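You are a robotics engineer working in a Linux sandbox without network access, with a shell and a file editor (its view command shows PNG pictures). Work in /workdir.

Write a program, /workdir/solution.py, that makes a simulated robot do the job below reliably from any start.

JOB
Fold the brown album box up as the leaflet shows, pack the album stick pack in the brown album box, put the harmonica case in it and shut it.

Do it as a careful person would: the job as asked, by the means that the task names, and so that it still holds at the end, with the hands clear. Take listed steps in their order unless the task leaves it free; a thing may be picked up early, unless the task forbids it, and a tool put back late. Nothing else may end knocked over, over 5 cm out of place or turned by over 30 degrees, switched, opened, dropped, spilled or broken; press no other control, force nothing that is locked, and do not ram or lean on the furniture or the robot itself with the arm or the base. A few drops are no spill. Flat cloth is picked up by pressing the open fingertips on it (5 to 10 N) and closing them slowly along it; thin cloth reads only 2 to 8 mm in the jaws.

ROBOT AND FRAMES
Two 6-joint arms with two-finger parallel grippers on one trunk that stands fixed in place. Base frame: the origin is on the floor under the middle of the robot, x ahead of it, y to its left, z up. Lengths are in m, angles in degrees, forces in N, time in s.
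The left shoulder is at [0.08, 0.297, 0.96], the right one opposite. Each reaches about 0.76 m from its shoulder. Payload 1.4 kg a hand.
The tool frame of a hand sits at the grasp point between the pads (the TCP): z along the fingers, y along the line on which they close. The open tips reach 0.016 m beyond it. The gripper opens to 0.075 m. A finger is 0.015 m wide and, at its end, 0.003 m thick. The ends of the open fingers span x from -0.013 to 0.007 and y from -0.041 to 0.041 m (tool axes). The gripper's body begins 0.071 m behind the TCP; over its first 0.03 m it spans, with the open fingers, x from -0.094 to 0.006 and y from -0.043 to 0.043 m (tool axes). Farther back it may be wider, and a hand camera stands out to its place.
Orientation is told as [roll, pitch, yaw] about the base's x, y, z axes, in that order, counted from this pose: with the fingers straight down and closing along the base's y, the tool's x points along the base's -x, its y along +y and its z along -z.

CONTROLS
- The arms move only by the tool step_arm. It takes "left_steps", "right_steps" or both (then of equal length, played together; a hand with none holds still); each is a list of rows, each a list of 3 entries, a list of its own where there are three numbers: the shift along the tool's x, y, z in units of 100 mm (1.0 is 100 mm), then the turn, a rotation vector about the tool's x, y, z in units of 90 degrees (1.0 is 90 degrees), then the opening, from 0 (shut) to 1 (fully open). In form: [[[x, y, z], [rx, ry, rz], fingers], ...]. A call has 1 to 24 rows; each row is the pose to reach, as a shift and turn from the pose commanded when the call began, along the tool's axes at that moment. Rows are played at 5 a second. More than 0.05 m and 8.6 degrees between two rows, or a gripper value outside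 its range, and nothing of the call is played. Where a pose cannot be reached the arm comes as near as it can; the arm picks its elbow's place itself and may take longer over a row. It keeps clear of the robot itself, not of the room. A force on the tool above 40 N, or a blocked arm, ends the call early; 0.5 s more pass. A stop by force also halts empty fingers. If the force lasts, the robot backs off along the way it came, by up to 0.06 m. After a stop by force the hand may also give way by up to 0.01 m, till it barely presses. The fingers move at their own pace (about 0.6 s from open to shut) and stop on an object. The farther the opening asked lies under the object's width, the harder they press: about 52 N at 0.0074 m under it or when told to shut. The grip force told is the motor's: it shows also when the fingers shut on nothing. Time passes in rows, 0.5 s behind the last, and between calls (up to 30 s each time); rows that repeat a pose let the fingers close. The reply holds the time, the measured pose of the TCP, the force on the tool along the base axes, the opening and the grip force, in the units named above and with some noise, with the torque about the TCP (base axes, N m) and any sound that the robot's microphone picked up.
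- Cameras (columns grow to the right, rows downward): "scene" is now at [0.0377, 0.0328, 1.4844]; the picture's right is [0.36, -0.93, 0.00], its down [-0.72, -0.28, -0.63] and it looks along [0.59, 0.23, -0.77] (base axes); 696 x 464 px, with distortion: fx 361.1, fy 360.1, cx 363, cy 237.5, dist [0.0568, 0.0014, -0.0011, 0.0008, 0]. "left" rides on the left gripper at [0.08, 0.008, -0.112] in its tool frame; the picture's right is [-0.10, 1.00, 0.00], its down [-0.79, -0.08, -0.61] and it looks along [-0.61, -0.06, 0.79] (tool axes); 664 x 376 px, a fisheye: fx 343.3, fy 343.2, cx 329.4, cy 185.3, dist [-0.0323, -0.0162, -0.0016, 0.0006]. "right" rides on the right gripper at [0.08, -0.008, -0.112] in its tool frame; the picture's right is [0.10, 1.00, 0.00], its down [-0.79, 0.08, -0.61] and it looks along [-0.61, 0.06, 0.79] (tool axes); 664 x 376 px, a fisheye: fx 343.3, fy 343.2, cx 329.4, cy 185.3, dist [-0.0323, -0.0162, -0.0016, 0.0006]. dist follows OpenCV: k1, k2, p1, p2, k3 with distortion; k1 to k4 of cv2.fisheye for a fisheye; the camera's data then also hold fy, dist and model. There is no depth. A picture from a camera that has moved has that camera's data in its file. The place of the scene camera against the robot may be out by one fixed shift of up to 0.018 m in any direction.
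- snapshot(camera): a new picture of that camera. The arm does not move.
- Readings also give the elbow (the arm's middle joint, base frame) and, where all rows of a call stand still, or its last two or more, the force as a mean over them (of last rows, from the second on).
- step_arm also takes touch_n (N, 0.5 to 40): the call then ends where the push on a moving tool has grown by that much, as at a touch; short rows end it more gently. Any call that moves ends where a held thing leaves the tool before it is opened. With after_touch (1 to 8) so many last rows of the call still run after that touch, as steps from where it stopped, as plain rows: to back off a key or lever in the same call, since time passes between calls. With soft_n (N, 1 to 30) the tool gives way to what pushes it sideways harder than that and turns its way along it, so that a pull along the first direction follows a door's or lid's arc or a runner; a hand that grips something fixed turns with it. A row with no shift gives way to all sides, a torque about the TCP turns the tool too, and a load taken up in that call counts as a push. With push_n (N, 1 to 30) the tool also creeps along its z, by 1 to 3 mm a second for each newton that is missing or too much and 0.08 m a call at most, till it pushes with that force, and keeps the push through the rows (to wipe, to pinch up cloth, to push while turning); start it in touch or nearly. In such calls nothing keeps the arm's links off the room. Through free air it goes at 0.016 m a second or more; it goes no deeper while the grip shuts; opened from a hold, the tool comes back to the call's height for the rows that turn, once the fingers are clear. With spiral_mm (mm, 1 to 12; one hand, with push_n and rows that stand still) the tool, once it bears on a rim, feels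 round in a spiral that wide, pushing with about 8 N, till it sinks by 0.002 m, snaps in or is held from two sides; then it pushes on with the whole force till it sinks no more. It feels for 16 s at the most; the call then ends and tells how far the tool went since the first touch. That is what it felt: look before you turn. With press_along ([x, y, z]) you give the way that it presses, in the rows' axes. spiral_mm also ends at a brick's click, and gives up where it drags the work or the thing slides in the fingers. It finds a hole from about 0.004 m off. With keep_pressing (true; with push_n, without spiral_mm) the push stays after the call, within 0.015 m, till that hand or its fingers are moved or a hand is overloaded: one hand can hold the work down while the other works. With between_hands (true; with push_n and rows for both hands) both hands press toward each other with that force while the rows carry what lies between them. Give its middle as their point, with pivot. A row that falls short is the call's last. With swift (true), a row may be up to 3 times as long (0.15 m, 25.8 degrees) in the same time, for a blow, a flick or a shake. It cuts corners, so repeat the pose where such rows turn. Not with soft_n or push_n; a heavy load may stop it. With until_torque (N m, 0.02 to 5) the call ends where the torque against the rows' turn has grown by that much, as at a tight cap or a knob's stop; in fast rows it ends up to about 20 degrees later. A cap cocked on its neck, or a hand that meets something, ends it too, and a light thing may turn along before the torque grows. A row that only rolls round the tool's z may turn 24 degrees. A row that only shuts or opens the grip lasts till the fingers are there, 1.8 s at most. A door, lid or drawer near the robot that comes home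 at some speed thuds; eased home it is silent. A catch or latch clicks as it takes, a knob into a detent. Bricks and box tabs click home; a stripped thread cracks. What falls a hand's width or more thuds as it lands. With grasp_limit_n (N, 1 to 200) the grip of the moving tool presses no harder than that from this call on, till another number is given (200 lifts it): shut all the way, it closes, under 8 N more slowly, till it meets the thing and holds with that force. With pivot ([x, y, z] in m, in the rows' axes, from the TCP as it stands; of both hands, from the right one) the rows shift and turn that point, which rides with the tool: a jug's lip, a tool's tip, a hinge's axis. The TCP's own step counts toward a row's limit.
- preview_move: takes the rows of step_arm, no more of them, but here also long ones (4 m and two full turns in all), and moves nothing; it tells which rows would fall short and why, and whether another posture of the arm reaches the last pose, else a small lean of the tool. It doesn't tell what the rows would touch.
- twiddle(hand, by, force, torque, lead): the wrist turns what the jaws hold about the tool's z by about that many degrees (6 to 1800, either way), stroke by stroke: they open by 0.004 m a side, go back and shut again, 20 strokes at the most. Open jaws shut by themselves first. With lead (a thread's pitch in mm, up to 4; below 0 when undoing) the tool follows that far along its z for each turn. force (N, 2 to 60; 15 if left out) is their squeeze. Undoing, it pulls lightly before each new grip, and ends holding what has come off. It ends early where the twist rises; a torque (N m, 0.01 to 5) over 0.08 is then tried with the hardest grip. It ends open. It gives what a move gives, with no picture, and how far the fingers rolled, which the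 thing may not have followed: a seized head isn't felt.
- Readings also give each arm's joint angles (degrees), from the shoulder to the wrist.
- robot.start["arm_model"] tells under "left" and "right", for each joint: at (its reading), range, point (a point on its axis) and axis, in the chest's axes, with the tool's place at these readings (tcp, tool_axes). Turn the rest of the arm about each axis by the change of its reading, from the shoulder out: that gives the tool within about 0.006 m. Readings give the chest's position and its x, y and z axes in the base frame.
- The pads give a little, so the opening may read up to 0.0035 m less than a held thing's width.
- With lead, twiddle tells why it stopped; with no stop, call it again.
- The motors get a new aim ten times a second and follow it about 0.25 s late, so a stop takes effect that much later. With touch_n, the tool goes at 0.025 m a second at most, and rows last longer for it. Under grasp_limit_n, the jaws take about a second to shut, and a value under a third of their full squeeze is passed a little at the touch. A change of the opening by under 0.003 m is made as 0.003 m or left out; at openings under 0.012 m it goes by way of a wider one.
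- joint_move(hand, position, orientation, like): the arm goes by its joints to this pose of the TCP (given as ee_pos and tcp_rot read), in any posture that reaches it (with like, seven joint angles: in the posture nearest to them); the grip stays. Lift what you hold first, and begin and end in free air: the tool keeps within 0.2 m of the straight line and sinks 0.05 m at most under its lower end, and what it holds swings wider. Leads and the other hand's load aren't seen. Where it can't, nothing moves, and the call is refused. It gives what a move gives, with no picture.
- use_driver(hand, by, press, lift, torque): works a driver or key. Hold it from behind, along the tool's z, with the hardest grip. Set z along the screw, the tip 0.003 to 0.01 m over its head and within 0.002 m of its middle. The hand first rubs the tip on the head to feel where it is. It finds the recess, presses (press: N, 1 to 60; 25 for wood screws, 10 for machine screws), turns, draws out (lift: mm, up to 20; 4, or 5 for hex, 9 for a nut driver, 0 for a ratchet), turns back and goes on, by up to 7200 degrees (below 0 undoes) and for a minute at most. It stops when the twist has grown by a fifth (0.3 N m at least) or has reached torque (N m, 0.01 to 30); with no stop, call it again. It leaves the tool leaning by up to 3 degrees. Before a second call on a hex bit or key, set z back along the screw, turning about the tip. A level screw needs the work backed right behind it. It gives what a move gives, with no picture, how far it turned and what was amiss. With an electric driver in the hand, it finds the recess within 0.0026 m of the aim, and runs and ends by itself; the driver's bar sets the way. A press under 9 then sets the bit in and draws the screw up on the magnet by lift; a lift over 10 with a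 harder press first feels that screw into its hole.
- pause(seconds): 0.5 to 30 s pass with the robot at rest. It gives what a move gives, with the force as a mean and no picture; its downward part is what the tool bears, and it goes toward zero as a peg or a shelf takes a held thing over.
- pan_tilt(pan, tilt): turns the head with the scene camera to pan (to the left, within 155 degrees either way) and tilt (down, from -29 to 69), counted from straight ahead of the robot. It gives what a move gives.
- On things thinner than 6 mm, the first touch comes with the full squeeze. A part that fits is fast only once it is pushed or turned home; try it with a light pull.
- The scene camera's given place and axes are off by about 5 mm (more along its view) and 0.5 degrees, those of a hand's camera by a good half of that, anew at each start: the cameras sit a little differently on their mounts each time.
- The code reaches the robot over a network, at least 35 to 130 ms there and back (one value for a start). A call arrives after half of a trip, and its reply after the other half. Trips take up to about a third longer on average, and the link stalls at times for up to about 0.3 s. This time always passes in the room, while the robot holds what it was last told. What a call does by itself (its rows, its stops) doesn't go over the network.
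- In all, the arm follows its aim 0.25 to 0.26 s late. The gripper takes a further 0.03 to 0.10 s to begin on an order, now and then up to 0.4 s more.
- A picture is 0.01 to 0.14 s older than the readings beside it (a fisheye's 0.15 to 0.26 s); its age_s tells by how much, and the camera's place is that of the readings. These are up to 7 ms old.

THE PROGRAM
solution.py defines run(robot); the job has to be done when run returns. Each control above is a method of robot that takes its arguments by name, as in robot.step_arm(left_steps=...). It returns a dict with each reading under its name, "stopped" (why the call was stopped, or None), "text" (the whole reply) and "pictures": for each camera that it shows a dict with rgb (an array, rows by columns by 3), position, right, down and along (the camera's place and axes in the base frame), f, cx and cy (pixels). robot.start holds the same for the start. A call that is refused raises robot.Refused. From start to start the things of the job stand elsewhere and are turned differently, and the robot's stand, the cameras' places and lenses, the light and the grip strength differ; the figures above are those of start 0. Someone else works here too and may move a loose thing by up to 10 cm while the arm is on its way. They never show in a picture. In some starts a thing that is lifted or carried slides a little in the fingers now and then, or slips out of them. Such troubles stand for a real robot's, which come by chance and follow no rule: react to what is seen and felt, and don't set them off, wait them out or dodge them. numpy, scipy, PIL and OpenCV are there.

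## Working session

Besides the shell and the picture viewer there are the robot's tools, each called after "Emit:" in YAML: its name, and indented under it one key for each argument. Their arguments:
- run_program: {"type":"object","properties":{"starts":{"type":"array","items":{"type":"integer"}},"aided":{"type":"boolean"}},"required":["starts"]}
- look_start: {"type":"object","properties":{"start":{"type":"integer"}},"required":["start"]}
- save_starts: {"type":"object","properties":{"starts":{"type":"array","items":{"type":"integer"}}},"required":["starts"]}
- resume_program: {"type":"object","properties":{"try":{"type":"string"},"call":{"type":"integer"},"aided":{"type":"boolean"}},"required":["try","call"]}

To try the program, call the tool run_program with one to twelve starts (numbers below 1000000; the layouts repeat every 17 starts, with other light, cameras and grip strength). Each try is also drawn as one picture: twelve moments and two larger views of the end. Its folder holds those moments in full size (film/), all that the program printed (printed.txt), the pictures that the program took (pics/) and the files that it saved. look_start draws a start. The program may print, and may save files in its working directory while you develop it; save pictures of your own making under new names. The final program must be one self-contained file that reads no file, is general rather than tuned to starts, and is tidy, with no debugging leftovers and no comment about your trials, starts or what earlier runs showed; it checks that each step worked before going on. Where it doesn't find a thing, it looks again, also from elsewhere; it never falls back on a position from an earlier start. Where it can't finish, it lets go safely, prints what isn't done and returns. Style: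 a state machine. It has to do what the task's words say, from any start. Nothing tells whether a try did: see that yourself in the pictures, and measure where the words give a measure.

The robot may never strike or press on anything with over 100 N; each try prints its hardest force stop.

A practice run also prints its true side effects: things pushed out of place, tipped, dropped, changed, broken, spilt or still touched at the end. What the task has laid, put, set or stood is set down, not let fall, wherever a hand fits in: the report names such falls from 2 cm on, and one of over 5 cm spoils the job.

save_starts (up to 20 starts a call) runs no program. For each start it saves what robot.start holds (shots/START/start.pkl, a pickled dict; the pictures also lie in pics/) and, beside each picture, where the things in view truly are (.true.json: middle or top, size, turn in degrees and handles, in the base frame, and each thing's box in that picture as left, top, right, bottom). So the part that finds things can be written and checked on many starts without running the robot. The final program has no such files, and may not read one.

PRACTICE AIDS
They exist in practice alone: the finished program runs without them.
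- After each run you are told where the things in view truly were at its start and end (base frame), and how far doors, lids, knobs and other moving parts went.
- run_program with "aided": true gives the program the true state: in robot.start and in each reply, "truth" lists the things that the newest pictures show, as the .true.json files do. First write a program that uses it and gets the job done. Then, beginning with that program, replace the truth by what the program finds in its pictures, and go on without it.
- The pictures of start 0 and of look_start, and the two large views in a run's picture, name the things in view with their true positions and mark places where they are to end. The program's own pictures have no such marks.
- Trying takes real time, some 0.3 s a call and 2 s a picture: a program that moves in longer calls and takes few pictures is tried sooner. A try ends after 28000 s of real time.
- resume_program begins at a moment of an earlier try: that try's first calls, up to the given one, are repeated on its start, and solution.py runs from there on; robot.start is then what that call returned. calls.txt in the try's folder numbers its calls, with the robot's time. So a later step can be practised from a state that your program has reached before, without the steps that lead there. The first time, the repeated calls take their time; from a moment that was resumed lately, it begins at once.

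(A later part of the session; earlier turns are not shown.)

```bash
cd /workdir/dev; : > st.py; wc -l ../runs/047*/log.txt; W=170 N=400 ./lg 047_start0 | sed -n 1,135p
```

```text
  292 ../runs/047_start0/log.txt
  251 ../runs/047_start13/log.txt
  238 ../runs/047_start15/log.txt
  365 ../runs/047_start4/log.txt
  292 ../runs/047_start6/log.txt
 1438 total
== survey 0 call 0 t=0 
1 travel L w75 box(436,229,41)
2 travel R w75
3 pan_tilt
5 ITEM album s [536.  -21.9] 178 true [543. -26. 749.] 178
5 ITEM harmo s [630.2  44.9] -85 true [638.  41. 751.] -84
== calibrate 0 call 5 t=7 
6 travel R w75
7 LOOK r ok 0.94 dbox[-9.8 -1.3 -0.8]
8 travel R w75
9 LOOK r ok 1.00 dbox[-9.3 -0.6 -1.1]
10 travel R w75
11 LOOK r ok 0.97 dbox[-10.9  -0.9  -0.8]
12 travel R w75
13 LOOK r ok 0.99 dbox[-9.3 -0.8 -0.3]
14 travel R w75
15 travel L w75
16 LOOK l ok 0.97 dbox[-6.6 -0.3 -0.4]
17 travel L w75
18 LOOK l ok 0.98 dbox[-6.2 -0.4 -0.3]
19 travel L w75
20 LOOK l ok 0.98 dbox[-5.1 -0.6 -0.5]
21 travel L w75
22 LOOK l ok 0.97 dbox[-5.7 -0.9 -0.2]
22 ITEM album s [536.2 -28.8] 178 true [543. -26. 749.] 178
22 ITEM harmo s [630.5  37.9] -85 true [638.  41. 751.] -84
== sides 0 call 22 t=43 
ROOM [('l', ['side L', 0, -1, 0], '25')] [430.  228.   40.7]
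23 travel L w75
24 LOOK l ok 0.96 dbox[-7.  -1.  -0.2]
25 lift L B(-18,10) A(57,4) th-4 w75
26 lift L B(-30,4) A(44,-2) th-5 w75 box(438,233,41)
27 lift L B(-26,-0) A(48,-3) th-2 w74 g13
28 lift L B(-21,1) A(34,28) th26 w61 sL=2 box(440,234,41)
29 lift L B(-22,2) A(44,36) th27 w74
30 lift L B(-25,45) A(50,45) th0 w75
31 travel L w75
32 LOOK l ok 0.97 dbox[-7.6 -0.8 -0.7] sL=2/2
== sides 1 call 32 t=59 
ROOM [('l', ['side L', 0, -1, 0], '25')] [432.1 232.4  40.9]
33 lift L B(-15,11) A(60,5) th-5 w75
34 lift L B(-29,5) A(45,-2) th-5 w75 box(442,236,41)
35 lift L B(-26,-0) A(48,-3) th-2 w74 g14
36 lift L B(-18,2) A(35,29) th27 w60 sL=12 box(445,238,42)
37 lift L B(-19,2) A(47,37) th28 w75
38 lift L B(-25,46) A(50,46) th0 w75
39 travel L w75
40 LOOK l ok 0.97 dbox[-7.5 -0.8 -1. ] sL=11/12
== sides 2 call 40 t=73 
ROOM [('l', ['side L', 0, -1, 0], '25')] [437.5 237.4  41.8]
41 scoop L B(29,17) A(57,7) th-20 w29
42 scoop L B(29,8) A(57,-1) th-19 w29
43 scoop L B(33,5) A(52,-1) th-18 w21 sL=8
44 scoop L B(35,20) A(41,18) th-19 w7 g28 sL=30
45 scoop L B(23,31) A(28,29) th-19 w4 g36 sL=44 box(450,242,42)
46 scoop L B(6,41) A(10,40) th-4 w4 g33 sL=61 box(455,247,43)
47 scoop L B(-18,42) A(-16,43) th19 w2 g52 sL=102 box(452,242,42)
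48 scoop L B(-15,63) A(41,63) th-0 w56 sL=51 box(455,246,42)
49 travel L w75
50 LOOK l ok 0.94 dbox[-7.4 -0.2 -2.2] sL=52/51
== sides 3 call 50 t=91 
ROOM [('l', ['side L', 25, -1, 0], '23')] [446.9 245.1  41.9]
51 travel L w75
52 LOOK l ok 0.94 dbox[-6.5  0.1 -2.1]
53 iron L B(-34,9) A(40,6) th-2 w75
54 iron L B(-32,1) A(43,-1) th-2 w75
55 iron L B(-32,1) A(34,-2) th-2 w66
56 iron L B(-30,1) A(18,10) th10 w49 sL=79 box(454,244,42)
57 iron L B(-29,2) A(0,17) th28 w33 sL=111
58 iron L B(-26,2) A(-8,12) th29 w21 g3 sL=134
60 iron L B(-32,66) A(43,66) th0 w75 sL=78
61 travel L w75
62 LOOK l ok 0.93 dbox[-7.1  0.  -2.2] sL=79/78
== sides 4 call 62 t=116 
ROOM [('l', ['side L', 0, -1, 0], '23')] [445.6 243.2  41.6]
63 iron L B(-54,7) A(21,4) th-2 w75
64 iron L B(-51,1) A(24,-2) th-2 w75
65 iron L B(-51,0) A(16,-2) th-2 w67 box(452,242,42)
66 iron L B(-49,2) A(-1,26) th26 w54 sL=107
67 iron L B(-47,3) A(-17,19) th29 w34 g4 beL=-4 feL=-4 sL=136
68 iron L B(-37,3) A(-16,16) th31 w24 g4 beL=-9 feL=-8 sL=140
69 pause beL=-11 feL=-10
70 iron L B(-49,65) A(26,65) th0 w75 beL=0 feL=0 sL=84
71 travel L w75
72 LOOK l ok 0.91 dbox[-6.5 -0.3 -2.2] sL=84/84
== sides 5 call 72 t=138 
PLACE [445.3 241.6  41.4] -> [360.  180.   28.7] 7 18 cpu 1
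73 travel L w75
74 LOOK l ok 0.98 dbox[-6.6 -0.1 -2. ]
75 take L (-3,1,12) w75
76 take L (-2,2,3) w74
77 slide_box L (-104,8,3) w75 box(395,195,36)
78 slide_box L (-105,8,3) w75
79 slide_box L (-106,7,3) w75
80 leave L (-106,10,81) w75
81 travel L w75
82 LOOK l ok 0.91 dbox[-12.4  -6.    2.3]
ROOM [('l', ['side R', 0, 1, -20], '18')] [383.8 190.4  35.5]
83 travel L w75
84 LOOK l ok 0.95 dbox[-12.6  -4.3   2.2]
85 lift L B(-21,10) A(53,3) th-5 w75
86 lift L B(-23,5) A(52,-0) th-4 w75
87 lift L B(-25,-0) A(45,-3) th-2 w71 g14
88 lift L B(-20,0) A(33,26) th26 w59 box(393,194,36)
89 lift L B(-19,3) A(47,37) th28 w75
90 lift L B(-20,47) A(55,47) th0 w75
91 travel L w75
92 LOOK l ok 0.95 dbox[-12.9  -4.3   2.2] sR=2/1
== sides 6 call 92 t=171 
ROOM [('l', ['side R', 0, 1, -20], '18')] [381.3 191.2  35.1]
93 lift L B(-20,9) A(55,3) th-5 w75
94 lift L B(-22,4) A(53,-1) th-4 w75
95 lift L B(-24,-1) A(46,-3) th-2 w71 g15
96 lift L B(-17,0) A(35,25) th26 w58 sR=4 box(389,193,36)
97 lift L B(-18,3) A(48,37) th27 w74
98 lift L B(-21,45) A(54,46) th0 w75 box(387,192,35)
99 travel L w75
100 LOOK l ok 0.94 dbox[-12.8  -3.1   2.7] sR=4/4
== sides 7 call 100 t=186 
ROOM [('l', ['side R', 0, 1, -20], '19')] [375.5 190.5  34.7]
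101 lift L B(-21,10) A(54,3) th-5 w75
102 lift L B(-24,4) A(51,-1) th-4 w75
103 lift L B(-27,-1) A(43,-4) th-2 w70 g14
104 lift L B(-19,0) A(32,25) th26 w57 sR=5 box(381,190,35)
105 lift L B(-18,3) A(48,37) th27 w74
106 lift L B(-24,47) A(50,48) th0 w74 box(379,190,35)
107 travel L w74
108 LOOK l ok 0.96 dbox[-14.4  -2.9   3.4] sR=6/5
== sides 8 call 108 t=200 
ROOM [('l', ['side R', 0, 1, -20], '20')] [366.3 188.2  34.3]
109 lift L B(-20,9) A(54,3) th-5 w74
110 lift L B(-24,4) A(51,-1) th-4 w75
111 lift L B(-27,-1) A(45,-4) th-2 w71 g14
112 lift L B(-19,0) A(32,25) th26 w57 sR=11 box(373,187,35)
113 lift L B(-18,3) A(48,37) th28 w74
```

```bash
cd /workdir/dev; W=190 N=400 ./lg 047_start0 | sed -n 136,292p | grep -v " travel [LR] w7[45]$"
```

```text
114 lift L B(-24,45) A(51,45) th-0 w75
116 LOOK l ok 0.97 dbox[-14.   -2.5   3.8] sR=12/11
== sides 9 call 116 t=214 
ROOM [('l', ['side R', 0, 1, -20], '20')] [360.5 185.5  33.7]
117 scoop L B(26,16) A(55,6) th-19 w31
118 scoop L B(25,10) A(54,-0) th-19 w30
119 scoop L B(29,7) A(50,0) th-18 w22 sR=9
120 scoop L B(29,20) A(37,18) th-19 w8 g21 sR=29 box(368,186,34)
121 scoop L B(19,35) A(22,34) th-19 w3 g52 sR=52 box(366,184,33)
122 scoop L B(0,42) A(3,42) th-5 w2 g52 sR=76 box(364,183,33)
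123 scoop L B(-20,41) A(-18,42) th19 w2 g52 sR=104
124 scoop L B(-14,61) A(42,61) th-0 w56 sR=51 box(359,181,33)
126 LOOK l ok 0.94 dbox[-14.6  -3.7   4.5] sR=52/51
== sides 10 call 126 t=232 
ROOM [('l', ['side R', 0, 1, -20], '20')] [347.6 178.3  32.4]
127 iron L B(-38,9) A(37,5) th-3 w75
128 iron L B(-38,2) A(37,-1) th-2 w75
129 iron L B(-38,1) A(34,-2) th-2 w72
130 iron L B(-35,1) A(17,10) th10 w53 sR=81
131 iron L B(-37,1) A(-4,18) th27 w37 sR=112
132 iron L B(-33,2) A(-13,13) th29 w23 g4 sR=135
133 pause beR=-2 feR=-2
134 iron L B(-38,66) A(37,66) th-0 w75 sR=79
136 LOOK l ok 0.89 dbox[-14.9  -3.    4.9] sR=79/79
== sides 11 call 136 t=255 
ROOM [('l', ['side R', 0, 1, -20], '20')] [346.2 178.9  32.6]
137 iron L B(-57,8) A(18,4) th-2 w75
138 iron L B(-58,2) A(17,-2) th-3 w75
139 iron L B(-57,1) A(15,-2) th-2 w72
140 iron L B(-57,1) A(-5,27) th26 w58 sR=108
141 iron L B(-56,0) A(-22,19) th28 w39 g3 sR=136
142 iron L B(-49,2) A(-25,17) th30 w28 g4 beR=-8 feR=-8 sR=140 box(357,180,33)
143 pause beR=-11 feR=-11
144 iron L B(-57,68) A(17,68) th-0 w75 beR=0 feR=0 sR=84 box(354,178,33)
146 LOOK l ok 0.90 dbox[-14.7  -5.2   4.8] sR=84/84
== sides 12 call 146 t=277 
== ears 0 call 146 t=277 sL=83 sR=84
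ROOM [('r', ['front ear L', -1, 20], '19')] [342.9 174.2  32. ]
149 LOOK r ok 0.97 dbox[-11.4  -3.3  -0.6]
150 swing R (-103,-112,31) w40
151 swing R (-88,-110,34) w2 g52 feL=18 box(351,179,35)
152 swing R (-68,-75,34) w2 g52 feL=99
153 swing R (-82,-51,34) w2 g52 feL=145 box(349,181,35)
155 swing R (-68,-81,36) w2 g52 feL=82
156 swing R (-69,-83,77) w30
158 LOOK r ok 0.96 dbox[-10.3  -3.7  -0.6] feL=91/82
== ears 1 call 158 t=312 
ROOM [('l', ['front ear R', 1, 40], '13')] [338.7 177.3  34.5]
161 LOOK l ok 0.90 dbox[-10.9  -4.1  -0.6]
162 swing L (99,-121,30) w40
163 swing L (71,-111,34) w2 g45 feR=36 sR=82 box(347,187,32)
164 swing L (63,-52,32) w2 g45 feR=118 box(346,193,30)
165 swing L (74,-40,31) w2 g45 feR=143
167 swing L (59,-82,34) w2 g45 feR=79 box(351,193,29)
168 swing L (60,-83,81) w30
170 LOOK l ok 0.96 dbox[-9.1 -1.5 -4.2] feR=79/79
== ears 2 call 170 t=348 
ROOM [('l', ['front ear R', 1, 40], '19')] [340.6 189.4  28.8]
171 swing L (53,-87,36) w40
172 swing L (53,-85,35) w2 g51 box(349,195,30)
173 swing L (81,-35,31) w2 g52 feR=157
175 swing L (53,-78,35) w2 g52 feR=90
176 swing L (60,-81,83) w30
178 LOOK l ok 0.95 dbox[-9.1 -1.7 -4.2] feR=89/90
== ears 3 call 178 t=371 
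PLACE [340.  190.7  28.7] -> [400.  180.   28.7] 5 22 cpu 1
PLACE [340.  190.7  28.7] -> [400.  180.   28.7] 5 22 cpu 0
180 LOOK l ok 0.69 dbox[-9.  -1.  -4.2] feL=84/82
181 take L (99,28,29) w32
182 take L (99,30,28) w2 g52 sR=90 box(352,196,29)
183 slide_box L (144,-8,29) w2 g52 box(410,186,29)
184 slide_box L (145,-8,29) w2 g52
185 slide_box L (146,-9,29) w2 g52
186 leave L (145,-8,26) w28 sR=84
187 leave L (148,-10,83) w28
189 LOOK l ok 0.79 dbox[-3.9 -4.4 -8.9] feL=86/82
ROOM [('l', ['back ear L', -1, 40], '22')] [400.8 181.4  28.3]
191 LOOK l ok 0.93 dbox[-11.1  -5.6  -0.9]
192 swing L (-103,113,31) w40
193 swing L (-82,106,34) w2 g52 beL=31 box(401,161,19)
194 swing L (-75,56,34) w2 g52 beL=115
195 swing L (-90,41,34) w2 g52 beL=148 sL=86 box(402,159,18)
197 swing L (-70,76,35) w2 g52 beL=81 sL=84
198 swing L (-74,76,80) w30
200 LOOK l ok 0.90 dbox[-10.4  -4.4  -0.7] beL=81/81 feR=92/90
== ears 4 call 200 t=418 
PLACE [390.3 155.2  18.5] -> [400.  180.   28.7] 4 22 cpu 0
ROOM [('l', ['back ear L', -1, 40], '21')] [390.3 155.2  18.5]
201 swing L (-68,84,35) w40
202 swing L (-68,84,35) w2 g52 box(400,160,19)
203 swing L (-92,43,33) w2 g52 beL=163 box(401,158,19)
204 swing L (-91,42,33) w2 g52 box(402,155,18)
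206 swing L (-69,73,35) w2 g52 beL=94 box(399,156,18)
207 swing L (-72,75,81) w30
209 LOOK l ok 0.88 dbox[-10.7  -4.4  -0.7] beL=94/94 feR=92/90
== ears 5 call 209 t=442 
PLACE [388.  152.   17.8] -> [360.  160.   16.7] 3 25 cpu 0
ROOM [('l', ['back ear R', 1, 0], '25')] [388.  152.   17.8]
211 LOOK l ok 0.85 dbox[-12.   -4.6  -0.5] feR=92/90
212 swing L (97,122,30) w40
213 swing L (96,120,29) w2 g52 box(396,155,18)
214 swing L (53,80,34) w2 g52 beR=86
215 swing L (79,36,31) w2 g52 beR=156 box(399,153,19)
217 swing L (54,76,34) w2 g52 beR=89
218 swing L (60,77,81) w30
220 LOOK l ok 0.85 dbox[-12.   -5.   -0.4] beR=88/89
== ears 6 call 220 t=475 
== front 0 call 220 t=475 beL=94 beR=89 feL=82 feR=90 sL=84 sR=84
ROOM [('l', ['side R', 28, -1, 0], '25'), ('r', [-1, 20], '20')] [386.9 148.1  18.6]
223 LOOK r ok 0.88 dbox[-11.1  -6.1  -0.4]
224 travel R w0 g36
226 LOOK l ok 0.77 dbox[-11.   -5.   -0.5]
227 take L (97,29,28) w32
228 take L (98,29,27) w2 g51 sR=90
229 raise_wall L (98,51,54) w2 g52 back=25 lid=5 box(396,165,19,t30)
230 raise_wall R B(77,103) A(77,103) th-35 w0 g36
231 raise_wall R B(51,128) A(51,128) th-34 w0 g36 front=6 inner=2 top=3
232 raise_wall R B(20,155) A(20,155) th-28 w0 g36 front=22 inner=7 sR=92 top=8 box(396,169,18,t30)
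233 raise_wall R B(-1,165) A(-1,165) th-18 w0 g36 front=37
234 raise_wall L (98,34,28) w2 g52 R B(18,82) A(18,82) th-19 w0 g36 back=8 front=70 feL=86 lid=-0 sL=82 wR=2 box(398,159,18,t2)
235 raise_wall L (98,33,27) w2 g52 inner=6 sR=90 top=7 box(398,157,19,t2)
236 roll R B(2,82) A(2,82) th-15 w0 g36 front=85 feL=89 sR=89 box(398,157,19)
237 roll R B(-9,82) A(-9,82) th-15 w0 g36 front=90 feL=91 !right hand OOR: row 2 (row 2: the arm would meet the other arm; short by 0.006 m and 0.0 degrees)
238 roll R B(-9,82) A(-9,82) th-15 w0 g36 !right hand OOR: row 1 (row 1: the arm would meet the other arm; short by 0.025 m and 2.0 degrees)
239 roll R B(-9,82) A(-9,82) th-15 w0 g37 !right hand OOR: row 1 (row 1: the arm would meet the other arm; short by 0.029 m and 3.0 degrees)
240 roll R B(-9,82) A(-9,82) th-15 w0 g36 !right hand OOR: row 1 (row 1: the arm would meet the other arm; short by 0.034 m and 4.0 degrees)
241 roll R B(-9,82) A(-9,82) th-15 w0 g35 !right hand OOR: row 1 (row 1: the arm would meet the other arm; short by 0.038 m and 5.0 degrees)
242 roll R B(-7,81) A(-3,81) th-14 w4 !right hand OOR: row 1 (row 1: the arm would meet the other arm; short by 0.021 m and 1.0 degrees)
243 roll R B(-10,82) A(1,79) th-14 w12 top=9 !right hand OOR: row 1 (row 1: the arm would meet the other arm; short by 0.024 m and 2.0 degrees)
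244 roll R B(-10,82) A(1,79) th-14 w11 !right hand OOR: row 1 (row 1: the arm would meet the other arm; short by 0.023 m and 3.0 degrees)
245 roll R B(-10,82) A(1,79) th-14 w11 !right hand OOR: row 1 (row 1: the arm would meet the other arm; short by 0.024 m and 3.0 degrees)
246 roll R B(-17,80) A(21,71) th-12 w39 feR=93 box(398,162,17) !right hand OOR: row 3 (row 3: the arm would meet the other arm; short by 0.006 m and 0.0 degrees)
247 roll R B(-18,80) A(29,70) th-12 w48 !right hand OOR: row 1 (row 1: the arm would meet the other arm; short by 0.027 m and 2.0 degrees)
248 roll R B(-18,80) A(29,70) th-12 w48 !right hand OOR: row 1 (row 1: the arm would meet the other arm; short by 0.03 m and 3.0 degrees)
249 roll R B(-19,80) A(25,70) th-12 w44 !right hand OOR: row 1 (row 1: the arm would meet the other arm; short by 0.033 m and 3.0 degrees)
EXIT
```

```bash
cd /workdir/runs; for s in 13 15 6 4; do echo "#### $s"; grep -E "LOOK|ROOM|PLACE|STOP|TROUBLE|!|END|EXIT" 047_start$s/log.txt | sed -n '9,$p' | awk '/ROOM/{if($0==last)next} {print}' | cut -c1-130 | grep -vE "^ROOM" | head -48; done
```

```text
#### 13
24 LOOK l ok 0.97 dbox[ 0.2  1.9 -0.2]
32 LOOK l ok 0.96 dbox[-0.4  2.1 -0.5] sL=4/3
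40 LOOK l ok 0.95 dbox[ 0.4  1.6 -0.9] sL=5/5
48 LOOK l ok 0.97 dbox[ 0.7  1.2 -1. ] sL=9/9
56 LOOK l ok 0.97 dbox[ 1.5  1.4 -1.1] sL=16/16
66 LOOK l ok 0.95 dbox[ 0.6  2.6 -1. ] sL=55/54
76 LOOK l ok 0.93 dbox[ 0.5  1.5 -1.3] sL=78/78
86 LOOK l ok 0.90 dbox[ 0.7  2.7 -0.9] sL=83/83
PLACE [432.9 245.9  39.8] -> [360.  180.   31.1] 7 20 cpu 1
88 LOOK l ok 0.97 dbox[ 1.3  2.4 -0.6]
96 LOOK l ok 0.94 dbox[-1.8 -2.6  3.5]
98 LOOK l ok 0.96 dbox[-1.4 -0.6  3.3]
106 LOOK l ok 0.96 dbox[-1.1  0.   3.6] sR=1/0
PLACE [377.9 193.8  34.1] -> [400.  200.   37.1] 3 19 cpu 1
108 LOOK l ok 0.98 dbox[-1.5 -0.9  3.7]
116 LOOK l ok 0.98 dbox[-0.1 -1.9  2.9]
118 LOOK l ok 0.90 dbox[-1.7 -2.6  2.7]
128 LOOK l ok 0.89 dbox[-1.8 -2.1  2.9] sL=86/85
130 LOOK l ok 0.94 dbox[-1.1 -0.9  2.8]
138 LOOK l ok 0.94 dbox[-2.1 -1.3  3.2] sR=1/0
146 LOOK l ok 0.95 dbox[-0.8 -1.2  3.3] sR=6/5
154 LOOK l ok 0.97 dbox[-0.8 -0.5  3.6] sR=5/5
162 LOOK l ok 0.97 dbox[-1.4 -1.   4. ] sR=6/5
170 LOOK l ok 0.97 dbox[-2.5 -1.2  4.9] sR=6/5
178 LOOK l ok 0.96 dbox[-1.9 -1.5  4.9] sR=8/8
182 lift L B(-18,1) A(46,7) th5 w64 box(357,178,33) STOP stopped in row 3 (left hand): the force on the tool passed its limit at 4
186 LOOK l ok 0.92 dbox[-3.4 -2.   5.2] sR=7/6
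188 lift L B(-25,6) A(49,-1) th-6 w74 sR=5 box(352,176,32) STOP stopped in row 4 (left hand): the force on the tool passed its lim
194 LOOK l ok 0.85 dbox[-2.1 -1.7  5.8] sR=5/5
202 LOOK l ok 0.82 dbox[-4.1 -0.3  6.6] sR=6/6
END t=366 back=0 beL=-1 beR=0 flap=0 front=0 feL=-0 feR=0 inner=-0 lid=-0 sL=84 sR=6 top=-0 wL=0 wR=0
#### 15
24 LOOK l ok 0.95 dbox[-4.1 -0.6 -0.2]
32 LOOK l ok 0.96 dbox[-3.4 -0.1 -0.4] sL=-0/0
40 LOOK l ok 0.94 dbox[-4.  -0.5 -0.6] sL=-0/0
44 lift L B(-21,1) A(44,11) th9 w66 box(424,74,45) STOP stopped in row 5 (left hand): the force on the tool passed its limit at 40
48 LOOK l ok 0.96 dbox[-3.2 -1.5 -0.8] sL=-0/0
56 LOOK l ok 0.97 dbox[-4.  -0.9 -0.9] sL=0/0
64 LOOK l ok 0.96 dbox[-3.7 -0.9 -1.5] sL=5/6
72 LOOK l ok 0.96 dbox[-3.1 -1.4 -2. ] sL=10/10
80 LOOK l ok 0.95 dbox[-1.4 -0.9 -2.4] sL=17/17
90 LOOK l ok 0.86 dbox[-2.3 -0.7 -3.2] sL=55/54
100 LOOK l ok 0.90 dbox[-3.5 -0.7 -3.5] sL=79/79
110 LOOK l ok 0.90 dbox[-2.7  0.1 -3.2] sL=85/84
PLACE [443.3  94.3  45.6] -> [340.   80.   26.2] 8 20 cpu 1
112 LOOK l ok 0.93 dbox[-0.9 -0.5 -3.1]
120 LOOK l FAIL 0.20 dbox[-33.3  -2.1 -13.9]
122 LOOK l ok 0.96 dbox[-1.6 -0.2  0.4]
130 LOOK l ok 0.95 dbox[-1.7  0.4  0.6] sR=0/0
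138 LOOK l ok 0.81 dbox[-0.9 -0.9  0.8] sR=1/1
146 LOOK l ok 0.82 dbox[-0.4 -0.   0.8] sR=1/1
154 LOOK l ok 0.81 dbox[-1.2 -1.1  0.6] sR=1/1
162 LOOK l ok 0.79 dbox[-0.5 -0.2  0.7] sR=3/3
170 LOOK l ok 0.82 dbox[-0.2  0.2  0.7] feL=-4/-1 sR=13/13
175 scoop L B(24,22) A(24,22) th-17 w0 g40 sR=13 box(342,77,38) STOP left-tool
181 LOOK l ok 0.96 dbox[-2.9  2.5  1.7] sR=16/13
191 LOOK l ok 0.90 dbox[-2.7  2.1  2.5] sR=53/52
END t=367 back=-0 beL=-1 beR=0 flap=0 front=0 feL=-2 feR=0 inner=-0 lid=0 sL=83 sR=52 top=-0 wL=0 wR=0
#### 6
24 LOOK l ok 0.91 dbox[-7.6 -0.6 -0.3]
32 LOOK l ok 0.89 dbox[-7.5 -0.2 -0.6] sL=2/3
40 LOOK l ok 0.91 dbox[-7.4  0.7 -1. ] sL=3/4
42 LOOK l ok 0.95 dbox[-6.3  1.9 -0.7]
50 LOOK l ok 0.97 dbox[-7.8  0.1 -1.2] sL=29/4
58 LOOK l ok 0.97 dbox[-7.5  0.3 -1.3] sL=30/4
66 LOOK l ok 0.96 dbox[-7.5  0.7 -1.3] sL=23/10
70 lift L B(-4,3) A(46,18) th17 w52 box(482,148,-6) STOP stopped in row 4 (left hand): the force on the tool passed its limit at 4
74 LOOK l ok 0.95 dbox[-7.6  0.1 -2. ] sL=26/11
84 LOOK l ok 0.95 dbox[-8.5 -0.8 -2.9] sL=31/10
92 LOOK l ok 0.96 dbox[-6.5 -0.7 -3.4] sL=26/17
PLACE [493.5 147.2  -5.4] -> [440.  160.   46.9] 11 25 cpu 2
94 LOOK l ok 0.96 dbox[-6.5 -2.7 -3.7]
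102 LOOK l FAIL 0.07 dbox[-41.3   4.7  48.7]
104 LOOK l ok 0.94 dbox[-6.6 -2.5  0.8]
114 LOOK l ok 0.95 dbox[-4.8 -2.2 -1. ] sL=50/52
124 LOOK l ok 0.92 dbox[-5.3 -2.6 -1. ] sL=78/79
134 LOOK l ok 0.92 dbox[-5.  -2.9 -1.4] sL=83/84
144 LOOK l ok 0.95 dbox[-3.7 -3.2 -2.2] sL=82/84
154 LOOK l ok 0.89 dbox[-3.2 -4.1 -3.5] sL=82/84
PLACE [524.7 142.5   0.7] -> [440.  160.   46.9] 10 25 cpu 0
156 LOOK l ok 0.98 dbox[-4.6 -6.7 -3.4]
164 LOOK l FAIL 0.04 dbox[-41.1   3.8  46. ]
166 LOOK l ok 0.84 dbox[-6.6 -4.7  3.5]
176 LOOK l ok 0.91 dbox[-5.8 -4.8  2.1] sL=83/84
PLACE [491.1 149.3   5.3] -> [440.  160.   46.9] 9 19 cpu 0
179 LOOK l ok 0.83 dbox[-5.2 -6.5  2.1]
187 LOOK l FAIL 0.04 dbox[-27.7  14.   47.2]
PLACE [462.5 139.5   1.9] -> [440.  140.   46.9] 9 20 cpu 0
189 LOOK l ok 0.95 dbox[-6.9 -7.8  4.1]
197 LOOK l FAIL 0.05 dbox[-10.8   5.2  49.1]
PLACE [443.9 127.    2. ] -> [440.  140.   46.9] 9 20 cpu 0
199 LOOK l ok 0.98 dbox[-8.3 -7.1  5.7]
207 LOOK l FAIL 0.05 dbox[-18.6  -6.   47.7]
PLACE [450.3 138.9   4.9] -> [440.  140.   46.9] 8 20 cpu 0
209 LOOK l ok 0.91 dbox[-7.7 -7.2  5.3]
217 LOOK l FAIL 0.06 dbox[-15.7  -4.4  48. ]
PLACE [448.  137.2   4.2] -> [440.  140.   46.9] 9 20 cpu 0
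219 LOOK l ok 0.97 dbox[-8.5 -6.   5.9]
227 LOOK l FAIL 0.03 dbox[-17.   -5.5  47.8]
PLACE [448.5 139.5   5.1] -> [440.  140.   46.9] 8 20 cpu 0
229 LOOK l ok 0.98 dbox[-8.9 -7.   5.7]
237 LOOK l FAIL 0.07 dbox[-17.8  -6.4  47.6]
TROUBLE there is no place for the box where the hands can work on it
END t=427 back=-0 beL=-0 beR=0 flap=0 front=0 feL=-0 feR=0 inner=-0 lid=0 sL=83 sR=0 top=0 wL=0 wR=0
#### 4
24 LOOK l ok 0.95 dbox[ 4.1 -2.1 -0.4]
32 LOOK l ok 0.95 dbox[ 4.  -3.  -0.8] sL=3/4
36 lift L B(-16,3) A(46,7) th4 w62 sL=6 STOP stopped in row 4 (left hand): the force on the tool passed its limit at 40 N (th
40 LOOK l ok 0.95 dbox[ 5.  -0.9 -0.5] sL=5/6
48 LOOK l ok 0.95 dbox[ 5.1 -0.7 -0.6] sL=12/14
58 LOOK l ok 0.88 dbox[ 6.2  0.5 -1.6] sL=51/52
68 LOOK l ok 0.89 dbox[ 4.6 -1.4 -2. ] sL=80/80
78 LOOK l ok 0.76 dbox[ 5.2 -1.3 -2.1] beL=0/-3 sL=85/85 feL=-1/-3
PLACE [362.9 157.8  54.1] -> [320.  160.   34.3] 5 23 cpu 1
80 LOOK l ok 0.96 dbox[ 5.2 -1.8 -1.7]
88 LOOK l FAIL 0.23 dbox[-33.6   0.5 -21.6]
PLACE [358.8 157.7  54.2] -> [320.  160.   34.3] 5 23 cpu 0
90 LOOK l ok 0.96 dbox[ 5.1 -1.8 -1.7]
98 LOOK l FAIL 0.23 dbox[-30.4  -0.3 -21.4]
PLACE [355.6 158.5  54.1] -> [320.  160.   34.3] 5 23 cpu 0
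100 LOOK l ok 0.98 dbox[ 5.  -1.6 -1.6]
108 LOOK l FAIL 0.22 dbox[-29.9  -0.4 -21.4]
PLACE [354.9 158.8  54.1] -> [320.  160.   34.3] 5 23 cpu 0
110 LOOK l ok 0.98 dbox[ 4.  -1.  -1.7]
118 LOOK l ok 0.95 dbox[ 3.8  0.4 -1.7] sR=12/11
PLACE [354.1 161.4  54.1] -> [320.  160.   34.3] 5 23 cpu 0
120 LOOK l ok 0.97 dbox[ 5.2 -0.7 -1.5]
128 LOOK l FAIL 0.23 dbox[-28.5  -1.1 -21.4]
PLACE [353.8 160.4  54.1] -> [320.  160.   34.3] 5 23 cpu 0
130 LOOK l ok 0.97 dbox[ 5.2 -0.9 -1.4]
138 LOOK l FAIL 0.23 dbox[-27.3  -1.5 -21.4]
PLACE [352.5 160.6  54.3] -> [320.  160.   34.3] 5 23 cpu 0
140 LOOK l ok 0.96 dbox[ 5.4 -0.1 -1.2]
148 LOOK l FAIL 0.22 dbox[-26.4  -1.7 -21.3]
PLACE [351.8 161.6  54.3] -> [320.  160.   34.3] 5 23 cpu 0
150 LOOK l ok 0.97 dbox[ 3.9 -0.3 -1.7]
160 LOOK l ok 0.99 dbox[2.1 0.6 0.4] sR=9/10
163 lift L B(-19,2) A(52,-1) th-3 w71 STOP stopped in row 11 (left hand): the force on the tool passed its limit at 40 N (t
168 LOOK l ok 0.90 dbox[ 1.4 -1.3  0.1] sR=11/12
174 scoop L B(13,33) A(13,33) th-16 w0 g10 sR=13 box(308,131,55) STOP left-tool
179 LOOK l ok 0.94 dbox[-0.7  0.5  3.9] sR=14/13
181 LOOK l ok 0.78 dbox[ 0.3 -0.7  3.6]
191 LOOK l ok 0.76 dbox[-1.2 -1.4  4.4] sR=51/50 feL=-6/-3
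201 LOOK l ok 0.79 dbox[ 0.  -1.   4.7] sR=74/74
211 LOOK l ok 0.75 dbox[-0.8 -1.4  4.8] sR=84/84
214 LOOK r ok 0.99 dbox[ 4.6 -1.4 -0.2]
223 LOOK r ok 0.97 dbox[ 3.8 -1.9  2.9] feL=78/79
231 LOOK r ok 0.94 dbox[ 7.4 -3.3  3.3] feL=88/88
PLACE [300.3 110.   59.1] -> [340.   80.   22.3] 8 8 cpu 0
234 LOOK l ok 0.73 dbox[ 6.1 -4.7  3.3]
243 LOOK l ok 0.78 dbox[ 16.2  -0.  -16.3]
PLACE [330.9  75.9  42.3] -> [340.   80.   22.3] 5 8 cpu 0
245 LOOK l FAIL 0.07 dbox[ 6.1 -4.7  3.3]
```

```bash
cd /workdir/runs; grep -E "^(8[0-8]|15[1-9]|16[0-6]) " 047_start4/log.txt | cut -c1-220; echo; grep -E "^(9[4-9]|10[0-2]|179|18[0-7]) " 047_start6/log.txt | cut -c1-150; echo; grep -E "^(2[5-9]|3[3-8]|4[1-6]) " 047_start15/log.txt | cut -c1-260; grep -n "def lift" -A24 ../dev/f1.py | cut -c1-200
```

```text
80 LOOK l ok 0.96 dbox[ 5.2 -1.8 -1.7]
81 take L (2,-5,8) w75
82 take L (2,-3,4) w75
83 slide_box L (-15,7,6) w75 box(355,160,55)
84 slide_box L (-15,7,6) w75
85 slide_box L (-15,9,8) w74
86 leave L (-23,35,76) w75 box(353,161,55)
87 travel L w75
88 LOOK l FAIL 0.23 dbox[-33.6   0.5 -21.6]
151 scoop L B(36,16) A(65,7) th-16 w30
152 scoop L B(33,8) A(62,-0) th-16 w30
153 scoop L B(37,6) A(59,-1) th-16 w22 sR=7 box(347,165,55)
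154 scoop L B(31,10) A(37,8) th-18 w6 sR=10 box(333,158,56)
155 scoop L B(20,22) A(20,22) th-18 w0 g36
156 scoop L B(2,31) A(2,31) th-5 w0 g35
157 scoop L B(-17,31) A(-17,31) th19 w0 g35
158 scoop L B(-14,57) A(42,57) th0 w56
159 travel L w75
160 LOOK l ok 0.99 dbox[2.1 0.6 0.4] sR=9/10
161 lift L B(-19,4) A(56,-2) th-4 w75
162 lift L B(-18,2) A(56,-1) th-3 w75
163 lift L B(-19,2) A(52,-1) th-3 w71 STOP stopped in row 11 (left hand): the force on the tool passed its limit at 40 N (t
164 lift L B(-8,2) A(42,29) th28 w57 sR=12
165 lift L B(-11,2) A(55,38) th28 w75
166 lift L B(-16,45) A(59,46) th1 w75

94 LOOK l ok 0.96 dbox[-6.5 -2.7 -3.7]
95 take L (9,5,11) w75
96 take L (8,8,3) w75
97 slide_box L (-45,20,3) w75 box(483,156,-1)
98 slide_box L (-45,21,3) w75
99 slide_box L (-48,20,3) w75 box(481,156,-1)
100 leave L (-49,20,81) w75
101 travel L w75
102 LOOK l FAIL 0.07 dbox[-41.3   4.7  48.7]
179 LOOK l ok 0.83 dbox[-5.2 -6.5  2.1]
180 take L (3,5,8) w75
181 take L (2,6,2) w75
182 slide_box L (-37,29,4) w74 box(471,150,6)
183 slide_box L (-37,29,4) w74
184 slide_box L (-46,24,4) w74 box(464,146,6)
185 leave L (-45,24,82) w75
186 travel L w75
187 LOOK l FAIL 0.04 dbox[-27.7  14.   47.2]

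25 lift L B(-20,9) A(55,4) th-5 w75
26 lift L B(-24,3) A(50,-2) th-4 w75
27 lift L B(-26,-0) A(47,-3) th-2 w74 g15
28 lift L B(-19,1) A(35,28) th26 w60
29 lift L B(-21,2) A(45,36) th27 w75
33 lift L B(-19,11) A(56,5) th-4 w75
34 lift L B(-21,3) A(54,-3) th-4 w75
35 lift L B(-20,-0) A(50,-3) th-2 w70 g13
36 lift L B(-16,1) A(36,27) th26 w58 box(422,72,45)
37 lift L B(-17,1) A(49,35) th27 w75
38 lift L B(-22,45) A(53,45) th0 w75
41 lift L B(-19,10) A(56,4) th-4 w75
42 lift L B(-26,4) A(49,-2) th-4 w75
43 lift L B(-27,-1) A(47,-3) th-2 w74 g13
44 lift L B(-21,1) A(44,11) th9 w66 box(424,74,45) STOP stopped in row 5 (left hand): the force on the tool passed its limit at 40 N (th
45 lift L B(-23,1) A(44,34) th26 w74
46 lift L B(-25,44) A(50,43) th-1 w75
59:def lift(arm, grip, angle, top):
60-    reach = grip.edge(angle)[0]
61-    arm.glide(grip.toe((reach + 7, 8 + grip.edge(angle)[1]), -4.5, WIDE), grip.toe((reach + 7, 5), -4.5, WIDE))
62-    arm.glide(grip.toe((reach + 7, -1.5), -4.5, WIDE, press=2.5), grip.toe((reach - 2, -1.5), -4.5, WIDE, press=2, inward=1), speed=0.02); rep('  nudged')
63-    now = grip.measure(arm.here(grip.toe((0, 0), 0, WIDE).point).at)[0]
64-    grip.origin = grip.origin + grip.out * min(0, now - reach) / 1000
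65-    depth = WIDE - max(now, reach)
66-    last = grip.heel(depth, -3.5, WIDE, press=3, twist=0.12)
67-    angles = np.arange(angle, 100.0)
68-    x, z = grip.edge(angles) + [[depth + 3], [-1.5]]
69-    overlap = max(0.0, z[0] + 3)
70-    spans = np.sqrt(x * x + z * z - overlap ** 2)
71-    tilts = (np.arctan2(z, x) - np.arctan2(overlap, spans)) / RAD
72-    way = [grip.heel(depth, -2.3, WIDE, press=20, twist=0.2),
73-           grip.heel(depth, -2.3, spans[0] - 3, press=20, twist=0.2, inward=4, squeeze=15)]
74-    arm.glide(*way, dwell=4, start=last, grasp_limit_n=17); rep('  squeezed')
75-    slack = arm.width * 1000 - (spans[0] - 3)
76-    rise = [grip.heel(depth, t, np.interp(t, tilts[:tilts.argmax()], spans[:tilts.argmax()]) - 3 + slack, press=21, inward=3, squeeze=3 + (t + 2.3) / 8)
77-            for t in np.linspace(-2.3, top, 5)[1:]]
78-    arm.glide(*rise, start=way[-1], spin=45, grasp_limit_n=200); rep('  tilted')
79-    loose = grip.heel(depth, top, WIDE, press=6)
80-    arm.glide(loose, dwell=2, start=rise[-1])
81-    arm.glide(grip.heel(depth, 0, WIDE, press=1), grip.heel(depth, 0, WIDE, 35), start=loose)
82-
83-
```

```bash
cd /workdir/dev; cat > x1.py <<'EOF'
OPT.update(mirror=True, save=False)
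def lift(self, arm, angle, limit, press, steps, spin):
    reach = self.edge(angle)[0]
    arm.glide(self.toe((reach + 7, 45), -4.5, WIDE), self.toe((reach + 7, 5), -4.5, WIDE))
    arm.glide(self.toe((reach + 7, -1.5), -4.5, WIDE, press=2.5),
              self.toe((reach - 2, -1.5), -4.5, WIDE, press=2, inward=1), speed=0.02)
    now = self.measure(arm, WIDE / 2)[0]
    self.origin = self.origin + self.out * min(0, now - reach) / 1000
    depth = WIDE - max(now, reach)
    x, z = self.edge(np.arange(angle, 75.0)) + [[depth + 3], [-1.5]]
    overlap = max(0.0, z[0] + 3)
    spans = np.sqrt(x * x + z * z - overlap ** 2)
    tilts = (np.arctan2(z, x) - np.arctan2(overlap, spans)) / RAD
    arm.glide(self.heel(depth, -3.5, WIDE, press=3, twist=0.12), self.heel(depth, -2.3, WIDE, press=press, twist=0.2))
    arm.glide(self.heel(depth, -2.3, spans[0], press=press, twist=0.2, squeeze=99), dwell=4, grasp_limit_n=limit)
    for t in steps:
        arm.glide(self.heel(depth, t, np.interp(t, tilts, spans), press=press, squeeze=99), spin=spin)
    arm.glide(self.heel(depth, t, WIDE, press=6), dwell=2, grasp_limit_n=200)
    arm.glide(self.heel(depth, 0, WIDE, press=1), self.heel(depth, 0, WIDE, 45))
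def sides(self, attempt):
    V = [(10, 14, (-1, 1, 3, 6, 10, 14, 18, 22, 26), 10), (16, 14, (-1, 1, 3, 6, 10, 14, 18, 22, 26), 10), (10, 14, (2, 14, 26), 20), (16, 14, (2, 14, 26), 20), (7, 14, (2, 14, 26), 10)]
    for crease in ('side L', 'side R', 'wing L', 'wing R', 'flap'):
        rating, hand, way = self.steps[crease][0].best(self.site, [self.belief.box])
        if rating < 2: continue
        v = V.pop(0); P('##', crease, hand, way, v)
        arm = self.call_on(hand); stroke = self.get_ready(arm, Folder, way)
        lift(stroke, arm, 0, *v); self.touched(**{crease: (0, 10, 45)}); self.get_ready(arm, Folder, way)
    raise SystemExit
Job.sides = sides
EOF
./mk.sh x1.py
```

```text
(no output)
```

Emit:
run_program:
  starts: [8]
  aided: true

```text
start 8: the program ran to its end; ended at 94 s after 60 calls; force stops 0; side effects: none; picture: runs/048_start8/film.png
truly, at the start (base frame, m): brown album box middle [0.33, 0.163, 0.741], turned 22.0 degrees; album stick pack middle [0.495, -0.068, 0.749], turned -80.0 degrees; brown album box inside top [0.329, 0.164, 0.743], turned 22.0 degrees; harmonica case middle [0.593, 0.068, 0.751], turned -25.0 degrees; brown album box back wall middle [0.291, 0.262, 0.741], turned to -0.0 degrees (shut 90.0, open 0.0); brown album box right back ear middle [0.403, 0.305, 0.741], turned to 0.0 degrees (shut 90.0, open 0.0); brown album box lid middle [0.253, 0.355, 0.741], turned to 0.0 degrees (shut 90.0, open 0.0); brown album box left back ear middle [0.178, 0.217, 0.741], turned to 0.0 degrees (shut 90.0, open 0.0); brown album box right side middle [0.442, 0.207, 0.741], turned to 0.0 degrees (shut 90.0, open 0.0); brown album box right lid wing middle [0.355, 0.399, 0.741], turned to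 0.0 degrees (shut 90.0, open 0.0); brown album box left side middle [0.217, 0.118, 0.741], turned to 0.0 degrees (shut 90.0, open 0.0); brown album box left lid wing middle [0.149, 0.318, 0.741], turned to 0.0 degrees (shut 90.0, open 0.0); brown album box front wall middle [0.369, 0.064, 0.741], turned to -0.0 degrees (shut 90.0, open 0.0); album box leaflet middle [0.53, 0.424, 0.873], turned -45.0 degrees; brown album box lid flap middle [0.218, 0.445, 0.741], turned to 0.0 degrees (shut 90.0, open 0.0); brown album box wall top middle [0.379, 0.038, 0.741], turned to -0.0 degrees (shut 90.0, open 0.0)
truly, at the end (base frame, m): brown album box middle [0.319, 0.155, 0.742], turned 25.0 degrees; album stick pack middle [0.495, -0.068, 0.749], turned -80.0 degrees; brown album box inside top [0.318, 0.157, 0.743], turned 25.0 degrees; harmonica case middle [0.593, 0.068, 0.751], turned -25.0 degrees; brown album box right lid wing middle [0.33, 0.393, 0.742], turned to 1.2 degrees (shut 90.0, open 0.0); brown album box lid middle [0.231, 0.343, 0.741], turned to 0.0 degrees (shut 90.0, open 0.0); brown album box right back ear middle [0.384, 0.302, 0.742], turned to 0.1 degrees (shut 90.0, open 0.0); brown album box lid flap middle [0.19, 0.43, 0.742], turned to 0.2 degrees (shut 90.0, open 0.0); brown album box back wall middle [0.274, 0.251, 0.742], turned to -0.0 degrees (shut 90.0, open 0.0); album box leaflet middle [0.53, 0.424, 0.873], turned -45.0 degrees; brown album box left lid wing middle [0.129, 0.299, 0.742], turned to 0.2 degrees (shut 90.0, open 0.0); brown album box right side middle [0.429, 0.206, 0.742], turned to 0.2 degrees (shut 90.0, open 0.0); brown album box left back ear middle [0.164, 0.2, 0.742], turned to 0.1 degrees (shut 90.0, open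 0.0); brown album box left side middle [0.209, 0.104, 0.742], turned to 0.0 degrees (shut 90.0, open 0.0); brown album box right front ear middle [0.474, 0.109, 0.742], turned to 0.2 degrees (shut 90.0, open 0.0); brown album box front wall middle [0.364, 0.059, 0.742], turned to 0.1 degrees (shut 90.0, open 0.0)
truly, parts that move: brown album box back wall turns from 90 (shut) to 0 (open) degrees: -0 at the start, -0.1 to 0.1 on the way, -0 at the end; brown album box right back ear turns from 90 (shut) to 0 (open) degrees: 0 at the start, 0 to 0.1 on the way, 0.1 at the end; brown album box lid turns from 90 (shut) to 0 (open) degrees: 0 at the start, 0 to 0.1 on the way, 0 at the end; brown album box left back ear turns from 90 (shut) to 0 (open) degrees: 0 at the start, 0 to 0.1 on the way, 0.1 at the end; brown album box right side turns from 90 (shut) to 0 (open) degrees: 0 at the start, 0 to 6.8 on the way, 0.2 at the end; brown album box right lid wing turns from 90 (shut) to 0 (open) degrees: 0 at the start, 0 to 5.8 on the way, 1.2 at the end; brown album box left side turns from 90 (shut) to 0 (open) degrees: 0 at the start, 0 to 0 on the way, 0 at the end; brown album box left lid wing turns from 90 (shut) to 0 (open) degrees: 0 at the start, 0 to 0.2 on the way, 0.2 at the end
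```

```bash
cd /workdir/runs; sed -n '/== sides/,$p;/##/,$p' 048_start8/log.txt | uniq | cut -c1-150
```

```text
## side R left ('side R', 0, 1, -20) (10, 14, (-1, 1, 3, 6, 10, 14, 18, 22, 26), 10)
23 travel L w75
24 LOOK l ok 0.96 dbox[2.1 1.7 0. ]
25 lift L B(-20,10) A(55,4) th-5 w75
26 lift L B(-26,3) A(49,-3) th-4 w75
27 lift L B(-27,-1) A(48,-4) th-2 w75
28 lift L B(-25,-1) A(48,-3) th-2 w73 g7
29 lift L B(-25,-1) A(48,-3) th-1 w73 g6
30 lift L B(-25,-1) A(48,0) th1 w73 g6 sR=4
31 lift L B(-22,-1) A(48,3) th3 w70 g6 sR=7
32 lift L B(-18,-1) A(35,5) th6 w54 sR=0
33 lift L B(-15,-0) A(22,5) th9 w38
34 lift L B(-5,1) A(-4,1) th12 w2 box(337,166,22)
35 lift L B(-5,1) A(-5,1) th15 w0 g20
36 lift L B(-5,1) A(-5,1) th19 w0 g20
37 lift L B(-8,1) A(-8,1) th22 w0 g20 box(334,168,22)
38 lift L B(-19,1) A(47,35) th27 w75 box(327,165,22)
39 lift L B(-26,47) A(49,46) th-0 w75
40 travel L w75
41 LOOK l ok 0.93 dbox[2.2 1.9 0.6] sR=1/0
## wing R left ('wing R', -15, 1, 10) (16, 14, (-1, 1, 3, 6, 10, 14, 18, 22, 26), 10)
42 travel L w75
43 LOOK l ok 0.88 dbox[1.8 2.6 0.2]
44 lift L B(-27,11) A(47,5) th-5 w75
45 lift L B(-34,3) A(40,-3) th-5 w75
46 lift L B(-32,-1) A(43,-3) th-2 w75
47 lift L B(-17,-0) A(43,-2) th-1 w60 g7 wR=2
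48 lift L B(-6,-0) A(41,1) th2 w48 g4 wR=6 box(326,163,22)
49 lift L B(-1,-1) A(36,2) th3 w37 wR=1
50 lift L B(1,-0) A(26,2) th5 w24
51 lift L B(6,0) A(6,0) th7 w0 g46 box(328,166,21)
52 lift L B(6,1) A(6,1) th11 w0 g45
53 lift L B(1,1) A(1,1) th14 w0 g45 box(326,162,21)
54 lift L B(-6,1) A(-6,1) th16 w0 g46 box(325,159,22)
55 lift L B(-13,2) A(-13,2) th19 w0 g45 box(324,157,23)
56 lift L B(-20,2) A(-20,2) th22 w0 g45 box(322,155,24)
57 lift L B(-27,1) A(39,35) th27 w75 box(320,153,25)
58 lift L B(-32,45) A(43,45) th-0 w75 box(319,155,25)
59 travel L w75
60 LOOK l ok 0.93 dbox[2.6 1.5 0.4] wR=0/1
EXIT
```

```bash
cd /workdir/dev; python3 embed.py 048_8:22; cat > x1.py <<'EOF'
OPT.update(mirror=True, save=False)
def sides(self, attempt):
    arm = self.call_on('left'); way = (0, 0)
    rating, hand, way = Role(['left'], Dragger, range(0, 360, 30), [0]).best(self.site, [self.belief.box]); P(way)
    d = self.get_ready(arm, Dragger, way); F = self.belief.frames()
    def f(): r = self.rig.reply; P('    F', np.array(r['left_contact_force']), np.array(r['left_wrist_torque']) * 10, 'w %.1f g %.1f' % (arm.width * 1e3, r['left_grip_force']))
    arm.glide(d.pose(10)); f()
    for press in (6, 12, 20):
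        arm.glide(d.pose(press=press), speed=0.02); f()
        for w in (70, 64, 58):
            arm.glide(d.pose(press=press).but(width=w / 1000), dwell=1); f()
        arm.glide(d.pose(6)); arm.glide(d.pose(6))
    y = d.R[:, 1]; x = d.R[:, 0]
    for name, R, pt in (('back corner', rot(x * 8) @ d.R, 1), ('shut flat', d.R, 0), ('pad corner', rot(x * 8) @ d.R, -1), ('lean', rot(y * 20) @ d.R, 0)):
        w = 0.06 if pt else 0
        s = -np.sign(R[2, 1]) if pt else 0
        point = TIP + (0, s * (w / 2 + 0.003), 0)
        if pt < 0: continue
        def pose(shift, up=0, press=0, pull=0): return Pose(d.at + y * shift / 1000 + EZ * up / 1000, R, w, point, push=-EZ * press + y * pull)
        P('##', name)
        arm.glide(pose(0, 10)); arm.glide(pose(0, 0, 8), speed=0.02); f()
        for k in (15, 30, 45, 30, 15, 0, -15):
            arm.glide(pose(k, 0, 8), speed=0.03); P('       ', '%.1f' % ((arm.here(point).at - d.at) @ y * 1e3), 'box %.1f' % (np.array(D['T']['box']['centre']) @ y * 1e3), 'F %.1f %.1f' % (np.array(self.rig.reply['left_contact_force']) @ y, self.rig.reply['left_contact_force'][2]))
        arm.glide(pose(0, 10))
    raise SystemExit
Job.sides = sides
EOF
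./mk.sh st.py x1.py
```

```text
Traceback (most recent call last):
  File "/workdir/dev/embed.py", line 6, in <module>
    t,p,b=pickle.load(open(f'{run}/ck{int(c):04d}.bin','rb')); o+='CKS[(%r, %r)] = %r\n'%(t,float(p[0]),base64.b64encode(b)); print(run.split('/')[-1],c,len(b))
                      ~~~~^^^^^^^^^^^^^^^^^^^^^^^^^^^^^^^^^^
FileNotFoundError: [Errno 2] No such file or directory: '/workdir/runs/048_start8/ck0022.bin'
```

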